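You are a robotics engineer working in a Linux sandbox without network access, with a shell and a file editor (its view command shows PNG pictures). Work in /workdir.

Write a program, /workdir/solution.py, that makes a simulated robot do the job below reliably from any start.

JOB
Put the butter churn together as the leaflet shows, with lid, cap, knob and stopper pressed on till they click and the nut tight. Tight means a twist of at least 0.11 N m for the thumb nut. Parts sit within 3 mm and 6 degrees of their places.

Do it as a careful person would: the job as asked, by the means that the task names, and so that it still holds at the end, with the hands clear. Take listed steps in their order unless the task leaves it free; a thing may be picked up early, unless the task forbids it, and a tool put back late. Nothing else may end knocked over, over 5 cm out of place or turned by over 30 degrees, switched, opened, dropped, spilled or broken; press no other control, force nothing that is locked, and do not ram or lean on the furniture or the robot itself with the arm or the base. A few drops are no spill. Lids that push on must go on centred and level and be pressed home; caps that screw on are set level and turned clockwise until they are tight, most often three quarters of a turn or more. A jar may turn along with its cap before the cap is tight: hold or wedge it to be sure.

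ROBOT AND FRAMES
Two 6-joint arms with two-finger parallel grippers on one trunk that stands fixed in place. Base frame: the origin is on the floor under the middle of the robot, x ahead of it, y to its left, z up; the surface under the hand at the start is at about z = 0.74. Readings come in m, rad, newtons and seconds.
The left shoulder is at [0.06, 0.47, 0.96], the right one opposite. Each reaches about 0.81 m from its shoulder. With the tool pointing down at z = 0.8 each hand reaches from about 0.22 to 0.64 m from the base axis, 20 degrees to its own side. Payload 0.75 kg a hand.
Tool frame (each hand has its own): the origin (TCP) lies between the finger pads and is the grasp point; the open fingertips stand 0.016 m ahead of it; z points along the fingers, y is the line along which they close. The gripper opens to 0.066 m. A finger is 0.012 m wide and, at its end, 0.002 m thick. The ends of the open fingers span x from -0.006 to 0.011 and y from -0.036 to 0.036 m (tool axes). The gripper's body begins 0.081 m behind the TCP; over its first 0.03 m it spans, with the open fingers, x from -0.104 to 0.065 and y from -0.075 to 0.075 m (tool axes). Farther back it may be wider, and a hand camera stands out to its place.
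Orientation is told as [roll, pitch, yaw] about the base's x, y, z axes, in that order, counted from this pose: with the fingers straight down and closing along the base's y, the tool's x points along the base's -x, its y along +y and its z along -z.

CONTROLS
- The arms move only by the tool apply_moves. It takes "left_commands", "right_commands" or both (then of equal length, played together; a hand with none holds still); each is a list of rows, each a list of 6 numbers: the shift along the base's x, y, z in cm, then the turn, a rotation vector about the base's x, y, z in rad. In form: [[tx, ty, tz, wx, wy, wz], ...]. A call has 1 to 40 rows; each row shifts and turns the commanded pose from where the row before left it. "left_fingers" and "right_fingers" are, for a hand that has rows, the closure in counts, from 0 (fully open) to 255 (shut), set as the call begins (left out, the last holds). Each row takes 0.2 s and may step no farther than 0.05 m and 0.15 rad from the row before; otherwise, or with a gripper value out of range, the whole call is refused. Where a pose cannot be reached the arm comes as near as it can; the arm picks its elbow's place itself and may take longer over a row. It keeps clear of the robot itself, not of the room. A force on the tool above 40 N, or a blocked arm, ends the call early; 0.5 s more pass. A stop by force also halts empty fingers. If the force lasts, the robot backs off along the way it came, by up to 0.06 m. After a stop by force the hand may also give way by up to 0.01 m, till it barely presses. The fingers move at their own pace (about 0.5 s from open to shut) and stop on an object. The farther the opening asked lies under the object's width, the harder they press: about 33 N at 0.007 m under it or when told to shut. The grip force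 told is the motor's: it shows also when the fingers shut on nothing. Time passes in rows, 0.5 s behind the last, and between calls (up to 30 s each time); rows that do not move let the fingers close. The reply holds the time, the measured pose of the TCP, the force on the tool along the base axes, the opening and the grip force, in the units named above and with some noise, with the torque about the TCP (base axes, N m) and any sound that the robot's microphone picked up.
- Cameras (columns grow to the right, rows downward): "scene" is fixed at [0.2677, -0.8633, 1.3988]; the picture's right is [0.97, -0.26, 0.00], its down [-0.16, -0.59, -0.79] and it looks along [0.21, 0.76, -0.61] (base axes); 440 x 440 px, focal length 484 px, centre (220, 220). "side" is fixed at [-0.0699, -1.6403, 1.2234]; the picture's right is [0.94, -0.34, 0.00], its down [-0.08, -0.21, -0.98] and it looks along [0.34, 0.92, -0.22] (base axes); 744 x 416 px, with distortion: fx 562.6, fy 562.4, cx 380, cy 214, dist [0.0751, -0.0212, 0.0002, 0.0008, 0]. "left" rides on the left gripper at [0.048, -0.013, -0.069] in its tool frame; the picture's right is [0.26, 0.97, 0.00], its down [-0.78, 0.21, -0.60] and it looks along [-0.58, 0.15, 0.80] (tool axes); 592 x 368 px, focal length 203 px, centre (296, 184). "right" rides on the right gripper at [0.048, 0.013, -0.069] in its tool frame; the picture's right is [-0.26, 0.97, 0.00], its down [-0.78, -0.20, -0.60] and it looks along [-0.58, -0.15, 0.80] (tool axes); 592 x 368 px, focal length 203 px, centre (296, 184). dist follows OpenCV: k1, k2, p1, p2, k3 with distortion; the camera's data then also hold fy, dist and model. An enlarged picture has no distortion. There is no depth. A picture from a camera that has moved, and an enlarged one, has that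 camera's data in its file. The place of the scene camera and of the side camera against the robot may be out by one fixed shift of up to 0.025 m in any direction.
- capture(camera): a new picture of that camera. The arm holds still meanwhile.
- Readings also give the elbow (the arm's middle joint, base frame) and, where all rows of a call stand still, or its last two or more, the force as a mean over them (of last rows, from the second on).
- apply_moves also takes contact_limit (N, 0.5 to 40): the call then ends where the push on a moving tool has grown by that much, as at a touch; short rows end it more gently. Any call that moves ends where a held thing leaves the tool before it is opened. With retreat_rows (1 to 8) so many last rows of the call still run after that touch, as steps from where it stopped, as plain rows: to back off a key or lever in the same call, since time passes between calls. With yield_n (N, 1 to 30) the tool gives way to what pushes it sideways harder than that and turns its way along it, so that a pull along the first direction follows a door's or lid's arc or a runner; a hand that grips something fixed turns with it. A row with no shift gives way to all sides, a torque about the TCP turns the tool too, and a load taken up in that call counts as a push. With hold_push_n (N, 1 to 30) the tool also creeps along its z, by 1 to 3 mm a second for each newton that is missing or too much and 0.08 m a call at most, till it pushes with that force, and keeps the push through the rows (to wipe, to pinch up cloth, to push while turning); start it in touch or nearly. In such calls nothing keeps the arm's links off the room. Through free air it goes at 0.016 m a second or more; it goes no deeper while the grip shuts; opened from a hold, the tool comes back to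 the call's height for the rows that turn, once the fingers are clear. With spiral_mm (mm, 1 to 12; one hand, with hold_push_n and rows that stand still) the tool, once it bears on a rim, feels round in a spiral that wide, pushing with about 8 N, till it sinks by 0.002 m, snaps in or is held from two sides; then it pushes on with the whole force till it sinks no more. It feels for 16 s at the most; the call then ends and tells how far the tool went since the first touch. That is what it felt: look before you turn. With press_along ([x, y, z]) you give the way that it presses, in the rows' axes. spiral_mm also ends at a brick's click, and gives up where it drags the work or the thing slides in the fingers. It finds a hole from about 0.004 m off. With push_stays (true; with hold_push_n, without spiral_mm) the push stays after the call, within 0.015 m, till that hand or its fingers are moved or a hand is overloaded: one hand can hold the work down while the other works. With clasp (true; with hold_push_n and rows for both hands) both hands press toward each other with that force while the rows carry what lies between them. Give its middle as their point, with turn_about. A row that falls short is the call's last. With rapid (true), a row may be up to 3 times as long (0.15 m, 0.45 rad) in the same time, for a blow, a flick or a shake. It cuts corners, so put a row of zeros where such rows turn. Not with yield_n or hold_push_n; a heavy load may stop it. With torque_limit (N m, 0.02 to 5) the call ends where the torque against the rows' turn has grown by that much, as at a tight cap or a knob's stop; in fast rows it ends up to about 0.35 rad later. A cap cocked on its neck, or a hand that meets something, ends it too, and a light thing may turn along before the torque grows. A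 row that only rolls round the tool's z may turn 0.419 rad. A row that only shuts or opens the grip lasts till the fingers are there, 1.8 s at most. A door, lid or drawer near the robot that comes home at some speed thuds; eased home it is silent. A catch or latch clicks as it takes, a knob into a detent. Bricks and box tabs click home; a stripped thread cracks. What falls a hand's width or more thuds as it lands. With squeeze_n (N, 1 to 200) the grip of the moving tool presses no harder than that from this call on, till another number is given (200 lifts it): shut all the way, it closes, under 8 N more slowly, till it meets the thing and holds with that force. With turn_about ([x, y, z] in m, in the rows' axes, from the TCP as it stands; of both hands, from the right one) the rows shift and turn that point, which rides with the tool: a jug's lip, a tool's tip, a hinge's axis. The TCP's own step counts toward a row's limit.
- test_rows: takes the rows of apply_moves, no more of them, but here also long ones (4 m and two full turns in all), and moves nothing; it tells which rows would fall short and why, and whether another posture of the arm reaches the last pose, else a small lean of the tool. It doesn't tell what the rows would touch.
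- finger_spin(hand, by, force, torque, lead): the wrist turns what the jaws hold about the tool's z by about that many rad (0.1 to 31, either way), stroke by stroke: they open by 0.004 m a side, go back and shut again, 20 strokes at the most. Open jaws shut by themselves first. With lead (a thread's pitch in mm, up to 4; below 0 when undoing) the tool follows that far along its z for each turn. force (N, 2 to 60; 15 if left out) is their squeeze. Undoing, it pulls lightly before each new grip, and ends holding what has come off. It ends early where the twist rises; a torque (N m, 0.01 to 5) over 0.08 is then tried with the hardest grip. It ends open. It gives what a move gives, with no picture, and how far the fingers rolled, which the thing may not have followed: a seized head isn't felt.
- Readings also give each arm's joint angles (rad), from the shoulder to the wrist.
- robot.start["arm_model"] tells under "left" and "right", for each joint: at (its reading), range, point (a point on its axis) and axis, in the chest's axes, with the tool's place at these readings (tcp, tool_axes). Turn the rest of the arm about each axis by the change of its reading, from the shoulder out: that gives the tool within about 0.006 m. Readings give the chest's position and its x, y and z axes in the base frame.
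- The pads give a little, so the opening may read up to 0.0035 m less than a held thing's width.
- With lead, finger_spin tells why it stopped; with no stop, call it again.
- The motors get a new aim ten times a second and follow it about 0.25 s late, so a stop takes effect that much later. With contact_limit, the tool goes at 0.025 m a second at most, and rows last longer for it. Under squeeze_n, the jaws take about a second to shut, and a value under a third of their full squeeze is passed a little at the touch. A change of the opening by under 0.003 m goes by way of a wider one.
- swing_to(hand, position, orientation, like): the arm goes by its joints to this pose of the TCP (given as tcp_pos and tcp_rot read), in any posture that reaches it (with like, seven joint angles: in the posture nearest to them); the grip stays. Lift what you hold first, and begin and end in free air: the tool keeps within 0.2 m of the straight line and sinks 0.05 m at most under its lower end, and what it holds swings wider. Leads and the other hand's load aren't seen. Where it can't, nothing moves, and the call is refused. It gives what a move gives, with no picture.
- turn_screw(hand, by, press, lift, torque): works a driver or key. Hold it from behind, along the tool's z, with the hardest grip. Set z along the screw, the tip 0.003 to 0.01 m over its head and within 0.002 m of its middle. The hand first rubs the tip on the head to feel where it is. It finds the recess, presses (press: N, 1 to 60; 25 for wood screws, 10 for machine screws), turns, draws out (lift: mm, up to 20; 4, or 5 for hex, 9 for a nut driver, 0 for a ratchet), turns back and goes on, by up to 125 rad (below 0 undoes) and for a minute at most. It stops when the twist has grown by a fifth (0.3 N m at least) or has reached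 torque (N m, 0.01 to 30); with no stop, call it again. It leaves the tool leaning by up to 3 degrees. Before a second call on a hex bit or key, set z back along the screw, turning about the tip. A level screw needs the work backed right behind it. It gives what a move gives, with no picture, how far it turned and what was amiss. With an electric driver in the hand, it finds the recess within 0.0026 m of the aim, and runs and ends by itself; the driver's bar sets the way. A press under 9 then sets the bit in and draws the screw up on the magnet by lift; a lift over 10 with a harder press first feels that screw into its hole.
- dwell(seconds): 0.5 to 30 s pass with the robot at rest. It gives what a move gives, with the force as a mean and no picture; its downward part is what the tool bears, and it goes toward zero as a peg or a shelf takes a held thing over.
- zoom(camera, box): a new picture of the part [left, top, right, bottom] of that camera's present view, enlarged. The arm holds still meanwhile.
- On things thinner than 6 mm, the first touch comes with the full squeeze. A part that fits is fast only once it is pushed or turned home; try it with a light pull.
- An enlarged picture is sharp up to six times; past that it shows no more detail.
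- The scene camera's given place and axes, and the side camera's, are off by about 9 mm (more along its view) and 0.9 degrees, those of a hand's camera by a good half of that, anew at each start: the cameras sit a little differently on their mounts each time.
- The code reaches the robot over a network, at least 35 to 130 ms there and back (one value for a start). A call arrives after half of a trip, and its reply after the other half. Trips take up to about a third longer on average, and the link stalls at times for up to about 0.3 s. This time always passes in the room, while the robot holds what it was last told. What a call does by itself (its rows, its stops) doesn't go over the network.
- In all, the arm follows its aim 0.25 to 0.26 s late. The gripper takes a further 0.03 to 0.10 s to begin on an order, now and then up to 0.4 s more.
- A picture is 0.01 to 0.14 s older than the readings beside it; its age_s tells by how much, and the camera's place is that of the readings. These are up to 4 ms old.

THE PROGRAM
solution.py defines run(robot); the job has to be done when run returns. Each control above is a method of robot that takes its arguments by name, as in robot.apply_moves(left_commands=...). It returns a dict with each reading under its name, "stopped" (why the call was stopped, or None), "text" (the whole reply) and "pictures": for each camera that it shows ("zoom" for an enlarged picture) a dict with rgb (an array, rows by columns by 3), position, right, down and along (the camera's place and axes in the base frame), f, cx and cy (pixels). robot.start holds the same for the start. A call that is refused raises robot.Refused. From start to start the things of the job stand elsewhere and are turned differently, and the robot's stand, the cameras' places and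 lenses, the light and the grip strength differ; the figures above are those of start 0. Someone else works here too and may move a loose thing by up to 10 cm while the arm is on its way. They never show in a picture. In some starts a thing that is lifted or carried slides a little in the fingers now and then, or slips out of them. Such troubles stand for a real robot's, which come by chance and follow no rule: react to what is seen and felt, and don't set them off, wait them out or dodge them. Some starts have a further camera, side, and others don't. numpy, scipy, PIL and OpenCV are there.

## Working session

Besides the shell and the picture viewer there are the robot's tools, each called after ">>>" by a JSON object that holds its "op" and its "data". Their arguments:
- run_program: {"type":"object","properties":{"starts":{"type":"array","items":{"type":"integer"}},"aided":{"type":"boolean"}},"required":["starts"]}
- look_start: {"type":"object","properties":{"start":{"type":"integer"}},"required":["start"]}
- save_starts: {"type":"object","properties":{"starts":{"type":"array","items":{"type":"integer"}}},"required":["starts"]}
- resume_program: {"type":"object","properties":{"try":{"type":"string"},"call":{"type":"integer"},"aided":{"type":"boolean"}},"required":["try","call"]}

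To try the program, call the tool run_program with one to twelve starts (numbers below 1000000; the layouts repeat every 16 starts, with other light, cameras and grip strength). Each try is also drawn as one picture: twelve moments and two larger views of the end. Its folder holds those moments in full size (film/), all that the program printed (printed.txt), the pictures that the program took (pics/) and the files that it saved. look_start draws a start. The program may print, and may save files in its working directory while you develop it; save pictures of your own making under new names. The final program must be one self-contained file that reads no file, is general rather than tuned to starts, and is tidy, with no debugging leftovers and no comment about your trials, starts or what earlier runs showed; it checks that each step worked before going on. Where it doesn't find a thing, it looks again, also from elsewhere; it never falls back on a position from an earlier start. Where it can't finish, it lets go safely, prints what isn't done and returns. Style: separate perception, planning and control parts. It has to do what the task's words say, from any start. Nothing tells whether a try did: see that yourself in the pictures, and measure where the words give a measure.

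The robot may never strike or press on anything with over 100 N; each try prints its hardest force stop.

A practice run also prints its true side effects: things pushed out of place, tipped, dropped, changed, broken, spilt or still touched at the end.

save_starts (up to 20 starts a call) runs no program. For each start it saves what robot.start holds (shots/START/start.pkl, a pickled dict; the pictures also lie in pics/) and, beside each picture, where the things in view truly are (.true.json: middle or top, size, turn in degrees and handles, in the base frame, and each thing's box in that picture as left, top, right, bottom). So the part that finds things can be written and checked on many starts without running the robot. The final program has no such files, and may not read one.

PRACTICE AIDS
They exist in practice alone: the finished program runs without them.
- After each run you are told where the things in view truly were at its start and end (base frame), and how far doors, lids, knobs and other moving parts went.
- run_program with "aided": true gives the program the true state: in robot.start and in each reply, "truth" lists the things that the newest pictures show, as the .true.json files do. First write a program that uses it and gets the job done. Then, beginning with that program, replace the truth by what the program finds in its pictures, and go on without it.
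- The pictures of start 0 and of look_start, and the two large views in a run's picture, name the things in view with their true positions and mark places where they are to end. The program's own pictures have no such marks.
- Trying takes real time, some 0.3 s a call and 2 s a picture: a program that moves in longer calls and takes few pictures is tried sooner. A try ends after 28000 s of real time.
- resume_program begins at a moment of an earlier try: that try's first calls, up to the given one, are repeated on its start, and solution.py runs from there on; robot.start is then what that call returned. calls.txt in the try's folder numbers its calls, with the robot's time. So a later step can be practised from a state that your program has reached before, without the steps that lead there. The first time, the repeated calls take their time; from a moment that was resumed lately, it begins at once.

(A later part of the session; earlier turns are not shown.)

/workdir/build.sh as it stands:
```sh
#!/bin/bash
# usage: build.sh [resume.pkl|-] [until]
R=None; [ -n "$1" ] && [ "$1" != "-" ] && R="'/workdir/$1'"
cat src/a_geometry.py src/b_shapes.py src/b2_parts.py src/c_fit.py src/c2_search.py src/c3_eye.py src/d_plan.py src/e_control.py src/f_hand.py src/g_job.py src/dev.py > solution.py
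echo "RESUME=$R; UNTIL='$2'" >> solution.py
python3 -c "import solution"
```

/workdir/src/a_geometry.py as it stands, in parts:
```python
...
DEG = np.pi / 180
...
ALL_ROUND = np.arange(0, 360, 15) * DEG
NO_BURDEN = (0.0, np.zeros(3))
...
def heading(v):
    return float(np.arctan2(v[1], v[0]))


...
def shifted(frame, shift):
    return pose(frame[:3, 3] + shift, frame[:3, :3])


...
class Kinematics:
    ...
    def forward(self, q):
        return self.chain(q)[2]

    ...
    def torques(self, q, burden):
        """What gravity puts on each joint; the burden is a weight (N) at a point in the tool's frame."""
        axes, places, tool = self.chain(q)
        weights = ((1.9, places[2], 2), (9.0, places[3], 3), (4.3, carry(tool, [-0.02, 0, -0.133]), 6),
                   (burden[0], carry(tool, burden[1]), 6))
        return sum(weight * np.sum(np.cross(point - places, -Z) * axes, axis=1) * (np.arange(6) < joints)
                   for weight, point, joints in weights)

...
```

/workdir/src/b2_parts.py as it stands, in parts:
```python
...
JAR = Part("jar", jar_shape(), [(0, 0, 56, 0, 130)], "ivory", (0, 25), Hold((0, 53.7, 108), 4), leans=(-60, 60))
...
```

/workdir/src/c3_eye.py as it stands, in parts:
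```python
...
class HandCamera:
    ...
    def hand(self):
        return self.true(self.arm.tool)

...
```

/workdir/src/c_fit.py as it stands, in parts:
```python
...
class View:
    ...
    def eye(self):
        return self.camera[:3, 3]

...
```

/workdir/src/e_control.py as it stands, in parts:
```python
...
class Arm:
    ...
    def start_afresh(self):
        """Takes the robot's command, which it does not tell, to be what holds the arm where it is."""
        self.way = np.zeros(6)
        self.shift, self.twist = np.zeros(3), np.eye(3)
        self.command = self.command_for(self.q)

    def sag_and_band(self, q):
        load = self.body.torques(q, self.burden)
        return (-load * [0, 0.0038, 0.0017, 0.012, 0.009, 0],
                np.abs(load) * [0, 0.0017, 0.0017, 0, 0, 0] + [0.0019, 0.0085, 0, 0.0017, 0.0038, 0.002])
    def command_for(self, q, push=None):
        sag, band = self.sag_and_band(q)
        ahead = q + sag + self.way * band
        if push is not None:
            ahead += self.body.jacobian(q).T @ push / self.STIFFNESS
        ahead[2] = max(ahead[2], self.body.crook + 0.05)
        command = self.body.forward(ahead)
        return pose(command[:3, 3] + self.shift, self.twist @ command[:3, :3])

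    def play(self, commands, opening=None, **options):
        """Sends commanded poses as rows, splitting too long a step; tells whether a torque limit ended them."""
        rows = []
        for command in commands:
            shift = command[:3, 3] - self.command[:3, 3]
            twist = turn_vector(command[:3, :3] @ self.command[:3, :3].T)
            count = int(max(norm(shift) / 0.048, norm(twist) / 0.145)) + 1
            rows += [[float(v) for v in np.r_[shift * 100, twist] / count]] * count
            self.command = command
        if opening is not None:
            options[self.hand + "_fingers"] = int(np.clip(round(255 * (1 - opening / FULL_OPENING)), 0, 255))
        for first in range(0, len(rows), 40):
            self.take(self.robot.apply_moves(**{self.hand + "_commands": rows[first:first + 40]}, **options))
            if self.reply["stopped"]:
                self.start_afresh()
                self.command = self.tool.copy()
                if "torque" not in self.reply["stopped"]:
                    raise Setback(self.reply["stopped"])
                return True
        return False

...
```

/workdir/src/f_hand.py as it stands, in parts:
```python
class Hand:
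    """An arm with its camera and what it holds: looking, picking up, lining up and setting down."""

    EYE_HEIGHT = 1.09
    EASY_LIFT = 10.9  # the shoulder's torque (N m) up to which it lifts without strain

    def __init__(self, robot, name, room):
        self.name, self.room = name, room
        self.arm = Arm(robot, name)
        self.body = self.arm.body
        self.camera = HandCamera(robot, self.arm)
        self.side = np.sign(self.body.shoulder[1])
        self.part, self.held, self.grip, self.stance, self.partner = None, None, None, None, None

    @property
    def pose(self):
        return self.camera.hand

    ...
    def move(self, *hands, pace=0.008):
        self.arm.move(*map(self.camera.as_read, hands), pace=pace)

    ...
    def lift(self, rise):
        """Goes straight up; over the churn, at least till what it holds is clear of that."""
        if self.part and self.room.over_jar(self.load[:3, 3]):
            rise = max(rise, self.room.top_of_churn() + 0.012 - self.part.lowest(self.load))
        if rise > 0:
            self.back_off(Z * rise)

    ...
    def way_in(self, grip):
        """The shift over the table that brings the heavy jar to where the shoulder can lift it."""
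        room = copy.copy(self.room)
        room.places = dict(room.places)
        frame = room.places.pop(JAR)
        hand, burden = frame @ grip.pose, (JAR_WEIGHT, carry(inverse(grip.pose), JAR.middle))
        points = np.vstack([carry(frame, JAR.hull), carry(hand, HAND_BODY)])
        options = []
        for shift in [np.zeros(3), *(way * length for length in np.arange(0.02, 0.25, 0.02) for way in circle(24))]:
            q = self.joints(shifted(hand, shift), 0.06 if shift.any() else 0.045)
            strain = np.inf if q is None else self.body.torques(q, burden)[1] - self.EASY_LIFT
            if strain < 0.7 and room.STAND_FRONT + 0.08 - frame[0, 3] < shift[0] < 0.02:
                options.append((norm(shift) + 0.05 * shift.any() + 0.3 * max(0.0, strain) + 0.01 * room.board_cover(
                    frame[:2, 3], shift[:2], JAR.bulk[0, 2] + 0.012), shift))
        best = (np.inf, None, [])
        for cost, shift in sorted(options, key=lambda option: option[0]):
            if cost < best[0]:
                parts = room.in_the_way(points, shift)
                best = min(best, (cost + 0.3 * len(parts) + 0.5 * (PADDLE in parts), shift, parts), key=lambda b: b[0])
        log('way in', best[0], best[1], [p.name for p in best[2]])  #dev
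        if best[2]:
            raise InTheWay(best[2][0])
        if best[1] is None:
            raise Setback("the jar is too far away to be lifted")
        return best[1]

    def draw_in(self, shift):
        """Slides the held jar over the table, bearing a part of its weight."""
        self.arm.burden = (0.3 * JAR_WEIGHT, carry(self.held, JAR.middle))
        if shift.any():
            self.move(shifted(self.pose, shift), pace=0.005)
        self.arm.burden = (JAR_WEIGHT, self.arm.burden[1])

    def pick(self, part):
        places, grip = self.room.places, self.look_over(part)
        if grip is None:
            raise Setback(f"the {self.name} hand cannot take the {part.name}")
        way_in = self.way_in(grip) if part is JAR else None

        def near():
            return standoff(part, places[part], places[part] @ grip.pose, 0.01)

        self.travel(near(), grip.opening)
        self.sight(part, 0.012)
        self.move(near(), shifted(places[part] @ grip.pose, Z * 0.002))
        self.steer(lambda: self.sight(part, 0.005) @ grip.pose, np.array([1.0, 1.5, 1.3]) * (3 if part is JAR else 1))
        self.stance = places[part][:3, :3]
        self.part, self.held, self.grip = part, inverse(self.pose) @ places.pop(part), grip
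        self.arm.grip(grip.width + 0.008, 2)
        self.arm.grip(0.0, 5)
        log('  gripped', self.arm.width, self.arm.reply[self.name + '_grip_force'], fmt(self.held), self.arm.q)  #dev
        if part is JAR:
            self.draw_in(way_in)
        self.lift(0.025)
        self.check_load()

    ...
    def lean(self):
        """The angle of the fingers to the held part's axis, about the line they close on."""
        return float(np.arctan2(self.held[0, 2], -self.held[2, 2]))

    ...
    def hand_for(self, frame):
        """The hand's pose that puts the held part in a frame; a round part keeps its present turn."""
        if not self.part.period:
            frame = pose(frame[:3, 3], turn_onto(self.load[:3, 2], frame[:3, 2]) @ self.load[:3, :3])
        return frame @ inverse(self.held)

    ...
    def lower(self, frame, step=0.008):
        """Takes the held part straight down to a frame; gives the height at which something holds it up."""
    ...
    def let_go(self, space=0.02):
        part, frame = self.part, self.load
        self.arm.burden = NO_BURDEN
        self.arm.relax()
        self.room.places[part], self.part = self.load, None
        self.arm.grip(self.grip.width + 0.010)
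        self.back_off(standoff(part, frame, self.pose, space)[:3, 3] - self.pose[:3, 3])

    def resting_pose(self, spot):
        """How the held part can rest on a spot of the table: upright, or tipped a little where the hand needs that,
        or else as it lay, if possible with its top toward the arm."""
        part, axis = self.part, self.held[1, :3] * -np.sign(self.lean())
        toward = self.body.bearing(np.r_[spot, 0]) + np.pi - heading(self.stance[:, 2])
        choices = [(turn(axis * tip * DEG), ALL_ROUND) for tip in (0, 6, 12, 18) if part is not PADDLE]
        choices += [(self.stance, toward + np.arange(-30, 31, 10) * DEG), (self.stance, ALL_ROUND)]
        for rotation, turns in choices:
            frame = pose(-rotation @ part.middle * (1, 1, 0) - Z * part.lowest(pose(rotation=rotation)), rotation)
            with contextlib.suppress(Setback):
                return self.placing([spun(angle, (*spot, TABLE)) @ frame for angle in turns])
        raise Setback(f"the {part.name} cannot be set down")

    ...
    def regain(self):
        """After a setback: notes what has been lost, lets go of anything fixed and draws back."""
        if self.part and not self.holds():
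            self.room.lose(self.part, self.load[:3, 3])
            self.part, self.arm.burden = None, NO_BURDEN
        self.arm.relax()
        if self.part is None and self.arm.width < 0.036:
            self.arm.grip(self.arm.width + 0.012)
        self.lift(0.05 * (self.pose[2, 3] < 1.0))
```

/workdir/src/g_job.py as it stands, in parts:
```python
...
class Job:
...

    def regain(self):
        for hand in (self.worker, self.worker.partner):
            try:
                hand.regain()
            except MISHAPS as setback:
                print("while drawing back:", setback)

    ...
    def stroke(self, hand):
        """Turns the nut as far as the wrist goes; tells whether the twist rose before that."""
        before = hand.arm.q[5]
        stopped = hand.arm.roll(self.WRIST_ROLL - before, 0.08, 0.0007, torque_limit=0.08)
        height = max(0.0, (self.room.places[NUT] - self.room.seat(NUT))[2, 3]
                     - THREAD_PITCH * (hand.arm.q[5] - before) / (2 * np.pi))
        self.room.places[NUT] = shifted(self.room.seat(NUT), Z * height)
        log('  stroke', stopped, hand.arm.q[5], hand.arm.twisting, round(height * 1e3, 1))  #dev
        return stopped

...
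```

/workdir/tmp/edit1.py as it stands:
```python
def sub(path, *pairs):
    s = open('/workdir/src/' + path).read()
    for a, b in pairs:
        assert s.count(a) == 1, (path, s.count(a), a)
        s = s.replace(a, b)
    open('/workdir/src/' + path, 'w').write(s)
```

```bash
cd /workdir; awk '/===== jar/{f=1} f' runs/044_start6/log.txt | grep -v "truth [^j]" | cut -c1-200 | head -50; tail -32 runs/044_start6/calls.txt | cut -c1-200 | head -20; grep "SETBACK\|way in\|lacks" runs/044*/log.txt | cut -c1-170
```

```text
[56 88s] ===== jar
[60 101s] sight jar 0.69 0.82 n742 [581.1  -6.7 739.3] tilt 1.2 yaw -0.6 v3
[60 101s]   lean right [0.8  0.94 0.  ] [ 0.7   0.43  1.08  0.01  1.28 -0.03]
[62 101s] way in 0.2693528658809573 [-0.05 -0.03  0.  ] []
[64 106s] sight jar 0.69 0.90 n518 [571.1  -6.1 739.7] tilt 0.1 yaw -0.6 v5
[64 106s]   lean right [0.78 0.86 0.  ] [ 0.76  0.84  0.93  0.24  0.78 -0.45]
[66 109s] sight jar 0.68 0.76 n519 [570.7  -5.9 740.2] tilt 0.5 yaw -0.7 v6
[66 109s]   lean right [0.62 0.44 0.  ] [ 0.76  0.86  0.98  0.25  0.71 -0.47]
[66 109s]   miss [-0.65  0.92 -1.43] 0.7
[68 112s]   gripped 0.0057 31.3 [ 67.5 -53.4 108.1] tilt 144.7 yaw -112.7 [ 0.76  0.87  0.98  0.26  0.7  -0.47]
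[71 118s]   load 0.63 0.80 [ 58.1 -52.7 111.7] tilt 151.0 yaw -114.1 0.0049 v7
[72 121s]   > apply_moves stopped in row 10 (right hand): the arm was blocked; the commanded pose is now the measured one HEARD None
[72 121s] SETBACK stopped in row 10 (right hand): the arm was blocked; the commanded pose is now the measured one 
[72 121s]    truth jar [0.518, -0.043, 0.83] -96.0 tilt 3 [0.761, 0.898]
[74 125s]   > apply_moves stopped in row 10 (right hand): the arm was blocked; the commanded pose is now the measured one HEARD None
[76 128s]   > apply_moves stopped in row 4 (right hand): the force on the tool passed its limit at 40 N (the readings are from after the stop); the commanded pose is now the measured one HEARD None
[76 128s] SETBACK stopped in row 4 (right hand): the force on the tool passed its limit at 40 N (the readings are from after the stop); the commanded pose is now the measured one 
[76 128s]    truth jar [0.504, -0.035, 0.832] -98.0 tilt 5 [0.761, 0.904]
[80 134s]   > apply_moves stopped in row 5 (right hand): the force on the tool passed its limit at 40 N (the readings are from after the stop); the commanded pose is now the measured one HEARD None
[80 134s] SETBACK stopped in row 5 (right hand): the force on the tool passed its limit at 40 N (the readings are from after the stop); the commanded pose is now the measured one 
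[80 134s]    truth jar [0.499, -0.016, 0.871] -98.0 tilt 5 [0.8, 0.942]
[84 142s]   > apply_moves stopped in row 7 (right hand): the force on the tool passed its limit at 40 N (the readings are from after the stop); the commanded pose is now the measured one HEARD None
[84 142s] SETBACK stopped in row 7 (right hand): the force on the tool passed its limit at 40 N (the readings are from after the stop); the commanded pose is now the measured one 
[84 142s]    truth jar [0.516, -0.025, 0.933] -90.0 tilt 2 [0.866, 1.0]
[87 147s]   > apply_moves stopped in row 5 (right hand): the force on the tool passed its limit at 40 N (the readings are from after the stop); the commanded pose is now the measured one HEARD None
[87 147s] SETBACK stopped in row 5 (right hand): the force on the tool passed its limit at 40 N (the readings are from after the stop); the commanded pose is now the measured one 
[87 147s]    truth jar [0.514, -0.013, 0.939] -91.0 tilt 1 [0.872, 1.006]
[90 151s]   > apply_moves stopped in row 4 (right hand): the force on the tool passed its limit at 40 N (the readings are from after the stop); the commanded pose is now the measured one HEARD None
[90 151s] SETBACK stopped in row 4 (right hand): the force on the tool passed its limit at 40 N (the readings are from after the stop); the commanded pose is now the measured one 
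[90 151s]    truth jar [0.514, -0.011, 0.934] -91.0 tilt 2 [0.867, 1.001]
[93 155s]   > apply_moves stopped in row 5 (right hand): the force on the tool passed its limit at 40 N (the readings are from after the stop); the commanded pose is now the measured one HEARD None
[93 155s] SETBACK stopped in row 5 (right hand): the force on the tool passed its limit at 40 N (the readings are from after the stop); the commanded pose is now the measured one 
[93 155s]    truth jar [0.519, -0.017, 0.933] -89.0 tilt 1 [0.867, 0.999]
[96 160s]   > apply_moves stopped in row 5 (right hand): the force on the tool passed its limit at 40 N (the readings are from after the stop); the commanded pose is now the measured one HEARD None
[99 165s]   > apply_moves stopped in row 5 (right hand): the force on the tool passed its limit at 40 N (the readings are from after the stop); the commanded pose is now the measured one HEARD None
[102 170s]   > apply_moves stopped in row 6 (right hand): the force on the tool passed its limit at 40 N (the readings are from after the stop); the commanded pose is now the measured one HEARD None
[104 173s] END [] cpu 13
73 122.2 s apply_moves
74 124.7 s apply_moves
75 126.0 s apply_moves
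76 127.5 s apply_moves
77 128.9 s apply_moves
78 131.5 s apply_moves
79 132.8 s apply_moves
80 134.4 s apply_moves
81 135.8 s apply_moves
82 138.3 s apply_moves
83 139.7 s apply_moves
84 142.2 s apply_moves
85 143.5 s apply_moves
86 144.9 s apply_moves
87 146.6 s apply_moves
88 148.0 s apply_moves
89 149.4 s apply_moves
90 150.6 s apply_moves
91 152.0 s apply_moves
92 153.4 s apply_moves
runs/044_start0/log.txt:[59 81s] way in 0.09 [-0.03 -0.02  0.  ] []
runs/044_start1/log.txt:[66 95s] way in 0.13 [-0.07 -0.04  0.  ] []
runs/044_start10/log.txt:[61 90s] way in 0.12062847854766905 [-0.04  0.04  0.  ] []
runs/044_start12/log.txt:[60 95s] way in 0.10999999999999999 [-0.03  0.05  0.  ] []
runs/044_start13/log.txt:[62 88s] way in 0.13 [-0.06  0.06  0.  ] []
runs/044_start14/log.txt:[56 87s] way in 0.25130469364474306 [0.   0.14 0.  ] []
runs/044_start15/log.txt:[69 102s] way in 0.29878413156347394 [0.   0.16 0.  ] []
runs/044_start2/log.txt:[61 87s] way in 0.01013675050322469 [0. 0. 0.] []
runs/044_start4/log.txt:[59 79s] way in 0.028365299037678326 [0. 0. 0.] []
runs/044_start6/log.txt:[62 101s] way in 0.2693528658809573 [-0.05 -0.03  0.  ] []
runs/044_start6/log.txt:[72 121s] SETBACK stopped in row 10 (right hand): the arm was blocked; the commanded pose is now the measured one 
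runs/044_start6/log.txt:[76 128s] SETBACK stopped in row 4 (right hand): the force on the tool passed its limit at 40 N (the readings are from after the stop); the comman
runs/044_start6/log.txt:[80 134s] SETBACK stopped in row 5 (right hand): the force on the tool passed its limit at 40 N (the readings are from after the stop); the comman
runs/044_start6/log.txt:[84 142s] SETBACK stopped in row 7 (right hand): the force on the tool passed its limit at 40 N (the readings are from after the stop); the comman
runs/044_start6/log.txt:[87 147s] SETBACK stopped in row 5 (right hand): the force on the tool passed its limit at 40 N (the readings are from after the stop); the comman
runs/044_start6/log.txt:[90 151s] SETBACK stopped in row 4 (right hand): the force on the tool passed its limit at 40 N (the readings are from after the stop); the comman
runs/044_start6/log.txt:[93 155s] SETBACK stopped in row 5 (right hand): the force on the tool passed its limit at 40 N (the readings are from after the stop); the comman
runs/044_start7/log.txt:[99 138s] way in 0.13 [-0.08  0.02  0.  ] []
runs/044_start9/log.txt:[90 137s] way in 0.09 [-0.01  0.04  0.  ] []
runs/044_start9/log.txt:[92 142s] SETBACK the jar is not where it was 
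runs/044_start9/log.txt:[102 154s] way in 0.07064266012620032 [-0.01  0.01  0.  ] []
```

```bash
cd /workdir && grep " lean " runs/044*/log.txt | cut -c10-140 | awk 'NR%1==0' | head -120
```

```text
start0/log.txt:[58 81s]   lean right [-3.1   0.15  0.  ] [ 0.94  0.73  0.81 -0.05  1.58 -0.6 ]
start0/log.txt:[61 84s]   lean right [-3.09  0.4   0.01] [ 0.92  0.76  0.95  0.04  1.43 -0.83]
start0/log.txt:[63 87s]   lean right [-3.05  0.39  0.01] [ 0.92  0.78  1.01  0.05  1.34 -0.84]
start0/log.txt:[77 112s]   lean right [-2.92  0.44  0.01] [ 1.21  0.47  1.41  0.03  1.24 -0.8 ]
start0/log.txt:[82 122s]   lean left [-1.44  1.54  0.  ] [-0.63  0.34  1.41  0.03  1.37 -0.02]
start0/log.txt:[85 126s]   lean left [-1.3   1.49  0.  ] [-0.64  0.37  1.54  0.03  1.2  -0.03]
start0/log.txt:[87 129s]   lean left [-1.19  1.34  0.  ] [-0.64  0.42  1.59  0.03  1.11 -0.02]
start0/log.txt:[89 131s]   lean left [-1.2   1.34  0.  ] [-0.63  0.42  1.59  0.02  1.11 -0.01]
start0/log.txt:[95 144s]   lean left [-1.31  1.8   0.  ] [-1.16  0.61  0.77  0.03  1.73  0.08]
start0/log.txt:[96 144s]   lean left [-1.3   1.81  0.  ] [-1.16  0.61  0.77  0.03  1.73  0.08]
start0/log.txt:[99 148s]   lean left [-1.37  1.8   0.  ] [-1.17  0.61  0.91  0.04  1.58  0.05]
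start0/log.txt:[102 152s]   lean left [-1.32  1.8   0.  ] [-1.17  0.64  1.07  0.03  1.4   0.05]
start0/log.txt:[104 155s]   lean left [-1.27  1.82  0.01] [-1.17  0.65  1.13  0.03  1.33  0.05]
start1/log.txt:[62 95s]   lean right [-2.08  0.4   0.  ] [ 0.56  0.42  1.09  0.01  1.28 -0.02]
start1/log.txt:[68 101s]   lean right [-3.04  0.18 -0.01] [ 0.63  0.81  0.99  0.15  0.73 -0.2 ]
start1/log.txt:[70 104s]   lean right [-3.25 -0.18 -0.02] [ 0.64  0.82  1.06  0.18  0.66 -0.21]
start1/log.txt:[85 139s]   lean right [-3.04  0.64  0.01] [ 1.25  0.3   1.83 -0.03  0.39  0.01]
start1/log.txt:[89 144s]   lean right [-1.31 -0.4  -0.01] [ 0.77  0.46  1.02  0.06  1.48 -0.06]
start1/log.txt:[92 148s]   lean right [-1.63 -0.13 -0.01] [ 0.8   0.77  0.88  0.03  1.23 -0.02]
start1/log.txt:[94 152s]   lean right [-1.75 -0.11 -0.01] [ 0.82  0.77  1.01  0.03  1.1  -0.01]
start1/log.txt:[96 154s]   lean right [-1.71 -0.11 -0.01] [ 0.82  0.77  1.02  0.03  1.09 -0.01]
start1/log.txt:[98 157s]   lean right [-1.73 -0.18 -0.01] [ 0.82  0.77  1.02  0.03  1.09 -0.01]
start1/log.txt:[100 160s]   lean right [-1.73 -0.15 -0.01] [ 0.82  0.77  1.01  0.03  1.1  -0.01]
start1/log.txt:[106 172s]   lean right [-1.66  0.26 -0.  ] [1.12 0.25 1.3  0.03 1.33 0.05]
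start1/log.txt:[107 172s]   lean right [-1.66  0.26 -0.  ] [1.12 0.25 1.3  0.03 1.33 0.05]
start1/log.txt:[110 177s]   lean right [-1.69  0.3  -0.  ] [1.13 0.38 1.24 0.02 1.26 0.05]
start1/log.txt:[113 181s]   lean right [-1.73  0.33 -0.  ] [1.14 0.41 1.41 0.01 1.05 0.06]
start1/log.txt:[115 184s]   lean right [-1.73  0.32 -0.  ] [1.14 0.43 1.45 0.02 0.99 0.06]
start10/log.txt:[59 90s]   lean left [-0.2 -1.5  0. ] [-0.77  0.39  1.13 -0.01  1.35  0.03]
start10/log.txt:[63 95s]   lean left [-0.41 -1.41  0.  ] [-0.76  0.83  0.87  0.12  1.14 -0.33]
start10/log.txt:[65 98s]   lean left [-0.43 -1.3   0.  ] [-0.75  0.84  0.95  0.13  1.05 -0.34]
start10/log.txt:[80 128s]   lean left [-0.4  -1.48  0.  ] [-1.05  0.38  1.61  0.05  0.84 -0.36]
start10/log.txt:[85 142s]   lean right [-4.49  0.09  0.  ] [ 0.62  0.85  0.84 -0.29  0.6  -2.75]
start10/log.txt:[88 145s]   lean right [-4.32 -0.03 -0.  ] [ 0.6   0.89  0.93 -0.23  0.46 -2.75]
start10/log.txt:[90 149s]   lean right [-4.27  0.06 -0.  ] [ 0.61  0.94  0.95 -0.28  0.41 -2.68]
start10/log.txt:[97 166s]   lean right [-2.34 -1.01 -0.04] [0.62 0.45 1.38 0.89 1.68 1.19]
start10/log.txt:[98 166s]   lean right [-2.34 -1.02 -0.04] [0.62 0.45 1.38 0.89 1.68 1.19]
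start10/log.txt:[101 172s]   lean right [-2.6  -1.1  -0.04] [0.81 0.64 1.14 0.89 1.58 1.35]
start10/log.txt:[104 176s]   lean right [-2.41 -1.15 -0.04] [0.81 0.68 1.27 0.9  1.46 1.21]
start10/log.txt:[106 179s]   lean right [-2.32 -1.15 -0.04] [0.81 0.72 1.28 0.91 1.44 1.18]
start12/log.txt:[59 95s]   lean left [-0.12  1.53  0.  ] [-0.75  0.43  1.09 -0.01  1.36  0.03]
start12/log.txt:[62 101s]   lean left [-0.38  1.83 -0.  ] [-0.77  0.87  0.74 -0.01  1.5  -1.56]
start12/log.txt:[64 104s]   lean left [-0.42  1.77 -0.  ] [-0.78  0.87  0.85  0.    1.39 -1.57]
start12/log.txt:[78 131s]   lean left [-0.35  1.91 -0.  ] [-1.14  0.42  1.5  -0.01  1.21 -1.67]
start12/log.txt:[82 138s]   lean left [-0.03  1.01  0.  ] [-0.15  0.66  0.88  0.    1.55 -0.01]
start12/log.txt:[86 142s]   lean left [0.01 1.01 0.  ] [-0.15  0.68  1.01  0.01  1.43 -0.  ]
start12/log.txt:[88 145s]   lean left [0.08 0.91 0.  ] [-0.15  0.71  1.08  0.    1.33 -0.  ]
start12/log.txt:[90 148s]   lean left [0.08 0.84 0.  ] [-0.15  0.71  1.08  0.    1.33  0.  ]
start12/log.txt:[92 150s]   lean left [0.09 0.89 0.  ] [-0.14  0.71  1.07  0.    1.34  0.  ]
start12/log.txt:[99 167s]   lean left [0.2  1.51 0.  ] [-1.15  0.61  0.78  0.02  1.73  0.11]
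start12/log.txt:[100 167s]   lean left [0.2  1.51 0.  ] [-1.15  0.61  0.78  0.02  1.73  0.11]
start12/log.txt:[103 171s]   lean left [0.16 1.53 0.  ] [-1.15  0.58  0.95  0.01  1.59  0.1 ]
start12/log.txt:[106 175s]   lean left [0.2  1.51 0.  ] [-1.15  0.6   1.15  0.02  1.37  0.1 ]
start12/log.txt:[108 178s]   lean left [0.22 1.52 0.  ] [-1.14  0.61  1.19  0.01  1.31  0.1 ]
start12/log.txt:[110 181s]   lean left [0.21 1.51 0.  ] [-1.14  0.61  1.19  0.01  1.31  0.1 ]
start13/log.txt:[59 88s]   lean left [ 0.99 -2.3   0.  ] [-0.76  0.44  1.08 -0.01  1.36  0.02]
start13/log.txt:[64 92s]   lean left [ 0.72 -2.19  0.  ] [-0.75  0.86  0.81  0.15  1.21 -0.53]
start13/log.txt:[66 95s]   lean left [ 0.7  -2.15  0.  ] [-0.75  0.87  0.89  0.17  1.13 -0.55]
start13/log.txt:[80 123s]   lean left [ 0.71 -2.08  0.  ] [-1.09  0.4   1.56  0.15  0.94 -0.42]
start13/log.txt:[84 130s]   lean left [ 0.75 -2.82  0.01] [-0.17  0.76  0.69 -0.    1.6  -0.18]
start13/log.txt:[87 133s]   lean left [ 0.77 -2.76  0.01] [-0.17  0.86  0.69 -0.02  1.57  0.  ]
start13/log.txt:[89 136s]   lean left [ 0.75 -2.88  0.01] [-0.17  0.85  0.8  -0.02  1.45 -0.  ]
start13/log.txt:[91 138s]   lean left [ 0.78 -2.86  0.01] [-0.17  0.86  0.79 -0.02  1.45  0.  ]
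start13/log.txt:[93 141s]   lean left [ 0.77 -2.92  0.01] [-0.17  0.86  0.82 -0.01  1.43 -0.  ]
start13/log.txt:[95 143s]   lean left [ 0.8  -2.91  0.01] [-0.17  0.85  0.82 -0.02  1.43  0.01]
start13/log.txt:[102 160s]   lean left [ 1.03 -2.18 -0.  ] [-1.15  0.58  0.83  0.01  1.69 -0.14]
start13/log.txt:[103 160s]   lean left [ 1.03 -2.18 -0.  ] [-1.15  0.58  0.83  0.01  1.69 -0.14]
start13/log.txt:[106 164s]   lean left [ 1.08 -2.19 -0.  ] [-1.14  0.55  1.01 -0.01  1.54 -0.12]
start13/log.txt:[109 168s]   lean left [ 1.01 -2.17 -0.  ] [-1.14  0.58  1.18 -0.    1.34 -0.12]
start13/log.txt:[111 170s]   lean left [ 1.01 -2.15 -0.  ] [-1.15  0.59  1.23 -0.    1.27 -0.12]
start14/log.txt:[55 87s]   lean left [-0.38 -0.46  0.  ] [-0.66  0.45  1.05 -0.01  1.29  0.03]
start14/log.txt:[60 94s]   lean left [-0.54 -0.19  0.  ] [-0.63  0.88  0.96  0.11  0.7  -0.18]
start14/log.txt:[77 140s]   lean left [-0.71 -0.55  0.  ] [-1.03  0.32  1.78 -0.06  0.49  0.05]
start14/log.txt:[81 144s]   lean left [-0.1  -0.86 -0.  ] [-0.72  0.56  1.06  0.01  1.54 -0.01]
start14/log.txt:[84 147s]   lean left [-0.08 -0.9  -0.  ] [-0.72  0.59  1.2   0.    1.37 -0.01]
start14/log.txt:[86 150s]   lean left [-0.06 -0.92 -0.01] [-0.72  0.62  1.26 -0.01  1.28  0.01]
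start14/log.txt:[88 153s]   lean left [-0.06 -0.9  -0.01] [-0.72  0.62  1.26 -0.    1.27  0.  ]
start14/log.txt:[90 155s]   lean left [-0.07 -0.94 -0.01] [-0.72  0.62  1.27 -0.    1.27  0.  ]
start14/log.txt:[96 167s]   lean left [-0.27 -0.74 -0.  ] [-1.15  0.65  0.73  0.01  1.79 -0.01]
start14/log.txt:[97 167s]   lean left [-0.26 -0.73 -0.  ] [-1.15  0.65  0.73  0.01  1.79 -0.01]
start14/log.txt:[100 171s]   lean left [-0.22 -0.74 -0.  ] [-1.15  0.64  0.88  0.01  1.64 -0.  ]
start14/log.txt:[103 175s]   lean left [-0.26 -0.76 -0.  ] [-1.16  0.64  1.08  0.01  1.44 -0.01]
start14/log.txt:[105 178s]   lean left [-0.28 -0.74 -0.  ] [-1.15  0.65  1.13  0.02  1.37 -0.06]
start15/log.txt:[67 102s]   lean left [ 1.4  -0.13  0.  ] [-0.61  0.5   0.96 -0.01  1.33  0.03]
start15/log.txt:[71 107s]   lean left [ 1.83  0.   -0.  ] [-0.57  0.86  0.93  0.09  0.66 -0.18]
start15/log.txt:[73 110s]   lean left [ 1.74  0.49 -0.01] [-0.58  0.89  0.96  0.09  0.6  -0.19]
start15/log.txt:[91 156s]   lean left [ 1.17 -1.19  0.01] [-0.91  0.88  0.83 -0.71  1.52  1.71]
start15/log.txt:[95 162s]   lean left [ 1.05 -0.59  0.01] [-0.68  0.51  0.94 -0.02  1.64  0.03]
start15/log.txt:[98 166s]   lean left [ 0.99 -0.42  0.01] [-0.7   0.9   0.62 -0.01  1.63  0.  ]
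start15/log.txt:[100 169s]   lean left [ 0.99 -0.62  0.01] [-0.71  0.88  0.79 -0.02  1.49  0.  ]
start15/log.txt:[102 171s]   lean left [ 0.99 -0.48  0.01] [-0.71  0.89  0.78 -0.01  1.5  -0.  ]
start15/log.txt:[104 174s]   lean left [ 1.03 -0.55  0.01] [-0.71  0.87  0.79 -0.02  1.48 -0.  ]
start15/log.txt:[106 176s]   lean left [ 1.02 -0.54  0.01] [-0.71  0.88  0.79 -0.02  1.48  0.  ]
start15/log.txt:[112 188s]   lean left [ 1.08 -0.    0.  ] [-1.08  0.63  0.74 -0.01  1.79  0.19]
start15/log.txt:[113 188s]   lean left [ 1.09 -0.02  0.  ] [-1.08  0.63  0.74 -0.01  1.79  0.19]
start15/log.txt:[117 193s]   lean left [1.08 0.   0.  ] [-1.14  0.63  0.89 -0.01  1.64  0.13]
start15/log.txt:[121 197s]   lean left [1.08 0.03 0.  ] [-1.14  0.63  1.09 -0.02  1.43  0.13]
start15/log.txt:[123 200s]   lean left [1.09 0.02 0.  ] [-1.14  0.65  1.13 -0.01  1.37  0.13]
start2/log.txt:[58 87s]   lean right [ 2.2  -1.74  0.  ] [ 0.72  0.53  1.16 -0.04  1.48 -0.59]
start2/log.txt:[63 90s]   lean right [ 2.2  -1.61 -0.  ] [ 0.76  0.68  1.09 -0.05  1.39 -0.05]
start2/log.txt:[65 94s]   lean right [ 2.13 -1.64 -0.  ] [ 0.76  0.7   1.16 -0.04  1.31 -0.05]
start2/log.txt:[79 121s]   lean right [ 2.28 -1.68 -0.  ] [ 1.28  0.6   1.2  -0.07  1.35 -0.08]
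start2/log.txt:[83 130s]   lean right [ 0.41 -2.21  0.04] [0.62 0.83 0.78 0.2  0.75 2.83]
start2/log.txt:[86 133s]   lean right [ 0.12 -2.31  0.04] [0.62 0.89 0.92 0.35 0.52 2.69]
start2/log.txt:[88 136s]   lean right [ 0.14 -2.51  0.04] [0.62 0.95 0.93 0.42 0.47 2.61]
start2/log.txt:[90 139s]   lean right [ 0.07 -2.43  0.04] [0.62 0.95 0.94 0.43 0.47 2.59]
start2/log.txt:[96 154s]   lean right [ 2.09 -3.96  0.  ] [0.66 0.54 1.18 0.79 1.85 1.21]
start2/log.txt:[97 154s]   lean right [ 2.1  -3.94  0.  ] [0.66 0.54 1.18 0.79 1.85 1.21]
start2/log.txt:[100 161s]   lean right [ 1.74 -3.97  0.01] [0.86 0.72 0.98 0.81 1.71 1.36]
start2/log.txt:[103 165s]   lean right [ 1.51 -3.84  0.02] [0.85 0.78 1.1  0.8  1.59 1.23]
start2/log.txt:[105 168s]   lean right [ 1.43 -3.79  0.02] [0.85 0.81 1.13 0.8  1.55 1.19]
start4/log.txt:[58 79s]   lean right [3.38 0.98 0.  ] [ 0.86  0.77  0.72 -0.03  1.59  0.44]
start4/log.txt:[61 83s]   lean right [ 3.46  1.22 -0.01] [ 0.92  0.68  1.11 -0.06  1.34 -0.03]
start4/log.txt:[63 86s]   lean right [ 3.31  1.28 -0.01] [ 0.92  0.7   1.17 -0.07  1.26 -0.03]
start4/log.txt:[78 112s]   lean right [ 3.09  1.56 -0.02] [ 1.28  0.6   1.2  -0.08  1.31  0.09]
start4/log.txt:[82 120s]   lean right [-0.83 -0.32 -0.02] [0.66 0.83 0.95 0.46 0.36 2.54]
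start4/log.txt:[86 135s]   lean right [-0.95  1.1  -0.01] [ 0.79  0.89  0.96 -0.49  0.38 -2.53]
start4/log.txt:[88 138s]   lean right [-1.17  1.02 -0.02] [ 0.79  0.95  0.98 -0.62  0.29 -2.39]
start4/log.txt:[90 140s]   lean right [-1.16  0.99 -0.02] [ 0.79  0.95  0.99 -0.62  0.28 -2.39]
start4/log.txt:[99 159s]   lean right [ 6.78 -6.46 -0.02] [0.64 0.57 1.19 0.88 1.87 1.12]
```

```bash
cd /workdir/tmp && cat > e54.py <<'EOF'
from edit1 import sub
sub('e_control.py',('''        """Takes the robot's command, which it does not tell, to be what holds the arm where it is."""
        self.way = np.zeros(6)
        self.shift, self.twist = np.zeros(3), np.eye(3)
        self.command = self.command_for(self.q)

    def sag_and_band(self, q):
        load = self.body.torques(q, self.burden)
''','''        """Takes the robot's command, which it does not tell, to be what holds the bare arm where it is."""
        self.way = np.zeros(6)
        self.shift, self.twist = np.zeros(3), np.eye(3)
        self.command = self.body.forward(self.q + self.sag_and_band(self.q, NO_BURDEN)[0])

    def sag_and_band(self, q, burden):
        load = self.body.torques(q, burden)
'''),("sag, band = self.sag_and_band(q)","sag, band = self.sag_and_band(q, self.burden)"),
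("""                self.command = self.tool.copy()
""",""))
sub('f_hand.py',("    EASY_LIFT = 10.9  # the shoulder's torque (N m) up to which it lifts without strain\n",""),
("""        self.part, self.held, self.grip, self.stance, self.partner = None, None, None, None, None
""","""        self.part, self.held, self.grip, self.origin, self.partner = None, None, None, None, None
        self.easy_lift = 10.6  # the torque (N m) up to which the shoulder lifts without strain
"""),
("self.EASY_LIFT","self.easy_lift"),("if strain < 0.7 and","if strain < 0.6 and"),
("""        self.stance = places[part][:3, :3]
""",""),
("""            self.draw_in(way_in)
""","""            self.draw_in(way_in)
        self.origin = self.load
"""),
("heading(self.stance[:, 2])","heading(stance[:, 2])"),
("""        part, axis = self.part, self.held[1, :3] * -np.sign(self.lean())
""","""        part, axis, stance = self.part, self.held[1, :3] * -np.sign(self.lean()), self.origin[:3, :3]
"""),
("choices += [(self.stance, toward + np.arange(-30, 31, 10) * DEG), (self.stance, ALL_ROUND)]","choices += [(stance, toward + np.arange(-30, 31, 10) * DEG), (stance, ALL_ROUND)]"),
("""    def regain(self):
        \"\"\"After a setback: notes what has been lost, lets go of anything fixed and draws back.\"\"\"
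""","""    def put_jar_back(self):
        \"\"\"Gives up a lift that the shoulder has not managed; the next one will start from nearer.\"\"\"
        self.easy_lift -= 0.5
        self.move(self.hand_for(shifted(self.origin, Z * max(0.0, self.load[2, 3] - self.origin[2, 3]))), pace=0.004)
        self.lower(shifted(self.origin, -Z * 0.016), 0.005)
        self.let_go()

    def regain(self):
        \"\"\"After a setback: notes what has been lost, lets go of anything fixed and draws back.\"\"\"
"""),
("""        if self.part is None and self.arm.width < 0.036:""","""        if self.part is JAR and self.body.torques(self.arm.q, self.arm.burden)[1] > self.easy_lift - 0.3:
            self.put_jar_back()
        if self.part is None and self.arm.width < 0.036:"""),
("        self.lift(0.05 * (self.pose[2, 3] < 1.0))","        self.lift(0.05 * (self.pose[2, 3] < 1.0 and self.part is not JAR))"))
sub('g_job.py',("round(height * 1e3, 1))  #dev","round(height * 1e3, 1), hand.arm.force)  #dev"))
EOF
python3 e54.py && cd .. && sed -i 's/job=loadjob(.*/job=loadjob("runs\/044_start2\/ck_survey.pkl")/' tmp/o8.py && ./build.sh && python3 tmp/o8.py runs/034_start{0..7} runs/035_start{8..15} | grep -v "way in"; grep -n "def pick" -A32 src/f_hand.py
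```

```text
_start0 | right c0.1 L0 shift [-0.05 -0.03  0.  ] s103 T10.4 0.0s
_start1 | right c2.0 L30 shift [-0.09 -0.05  0.  ] s141 T10.4 0.0s
_start2 | right c0.0 L0 shift [-0.02  0.    0.  ] s88 T10.5 0.1s
_start3 | left c0.0 L0 shift [0. 0. 0.] s81 T10.7 0.1s
_start4 | right c0.0 L0 shift [-0.01 -0.01  0.  ] s86 T10.6 0.1s
_start5 | right c0.0 L0 shift [-0.02 -0.01  0.  ] s88 T10.6 0.1s
_start6 aside knob | right c2.2 L35 shift [-0.07 -0.07  0.  ] s145 T10.5 0.2s
_start7 | left c1.9 L30 shift [-0.1  0.   0. ] s134 T10.6 0.1s
_start8 | left c0.0 L0 shift [0. 0. 0.] s79 T10.8 0.1s
_start9 | left c0.0 L0 shift [-0.03  0.02  0.  ] s89 T10.6 0.0s
start10 | left c1.5 L20 shift [-0.04  0.07  0.  ] s122 T10.5 0.0s
start11 | right c0.0 L0 shift [0. 0. 0.] s83 T10.7 0.1s
start12 | left c0.7 L0 shift [-0.07  0.04  0.  ] s105 T10.4 0.0s
start13 | left c1.6 L20 shift [-0.06  0.06  0.  ] s120 T10.6 0.0s
start14 | left c2.1 L35 shift [0.   0.14 0.  ] s114 T11.0 0.2s
start15 | left c2.3 L40 shift [0.   0.16 0.  ] s115 T11.1 0.2s
296:    def pick(self, part):
297-        places, grip = self.room.places, self.look_over(part)
298-        if grip is None:
299-            raise Setback(f"the {self.name} hand cannot take the {part.name}")
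300-        way_in = self.way_in(grip) if part is JAR else None
301-
302-        def near():
303-            return standoff(part, places[part], places[part] @ grip.pose, 0.01)
304-
305-        self.travel(near(), grip.opening)
306-        self.sight(part, 0.012)
307-        self.move(near(), shifted(places[part] @ grip.pose, Z * 0.002))
308-        self.steer(lambda: self.sight(part, 0.005) @ grip.pose, np.array([1.0, 1.5, 1.3]) * (3 if part is JAR else 1))
309-        self.part, self.held, self.grip = part, inverse(self.pose) @ places.pop(part), grip
310-        self.arm.grip(grip.width + 0.008, 2)
311-        self.arm.grip(0.0, 5)
312-        log('  gripped', self.arm.width, self.arm.reply[self.name + '_grip_force'], fmt(self.held), self.arm.q)  #dev
313-        if part is JAR:
314-            self.draw_in(way_in)
315-        self.origin = self.load
316-        self.lift(0.025)
317-        self.check_load()
318-
319-    # ---- holding ----
320-
321-    def holds(self):
322-        return self.part is not None and self.arm.width > 0.35 * self.grip.width
323-
324-    def lean(self):
325-        """The angle of the fingers to the held part's axis, about the line they close on."""
326-        return float(np.arctan2(self.held[0, 2], -self.held[2, 2]))
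327-
328-    def holds_straight(self, excess):
```

```bash
cd /workdir; ls; wc -l src/*.py; cat build.sh; ls runs | tail -30
```

```text
an5.py
build.sh
calib.py
calib_shapes.py
dv.py
exp1.py
exp2.py
exp3.py
exp4.py
exp5.py
exp6.py
exp7.py
exp8.py
job1.py
job2.py
job3.py
job4.py
job5.py
job6.py
job7.py
ld.py
meas.py
pics
runs
shots
solution.py
src
src_036
src_037
src_040
src_old
start0
tmp
tools.py
   191 src/a_geometry.py
   160 src/b2_parts.py
   189 src/b_shapes.py
    77 src/base0.py
   169 src/c2_search.py
   219 src/c3_eye.py
   162 src/c_fit.py
   214 src/d_plan.py
    73 src/dev.py
   197 src/e_control.py
   436 src/f_hand.py
   609 src/g_job.py
  2696 total
#!/bin/bash
# usage: build.sh [resume.pkl|-] [until]
R=None; [ -n "$1" ] && [ "$1" != "-" ] && R="'/workdir/$1'"
cat src/a_geometry.py src/b_shapes.py src/b2_parts.py src/c_fit.py src/c2_search.py src/c3_eye.py src/d_plan.py src/e_control.py src/f_hand.py src/g_job.py src/dev.py > solution.py
echo "RESUME=$R; UNTIL='$2'" >> solution.py
python3 -c "import solution"
040_start14
040_start15
040_start2
040_start4
040_start6
040_start7
040_start8
040_start9
041_start13
042_start8
043_start1
043_start13
043_start14
043_start15
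043_start17
043_start29
043_start31
043_start6
044_start0
044_start1
044_start10
044_start12
044_start13
044_start14
044_start15
044_start2
044_start4
044_start6
044_start7
044_start9
```

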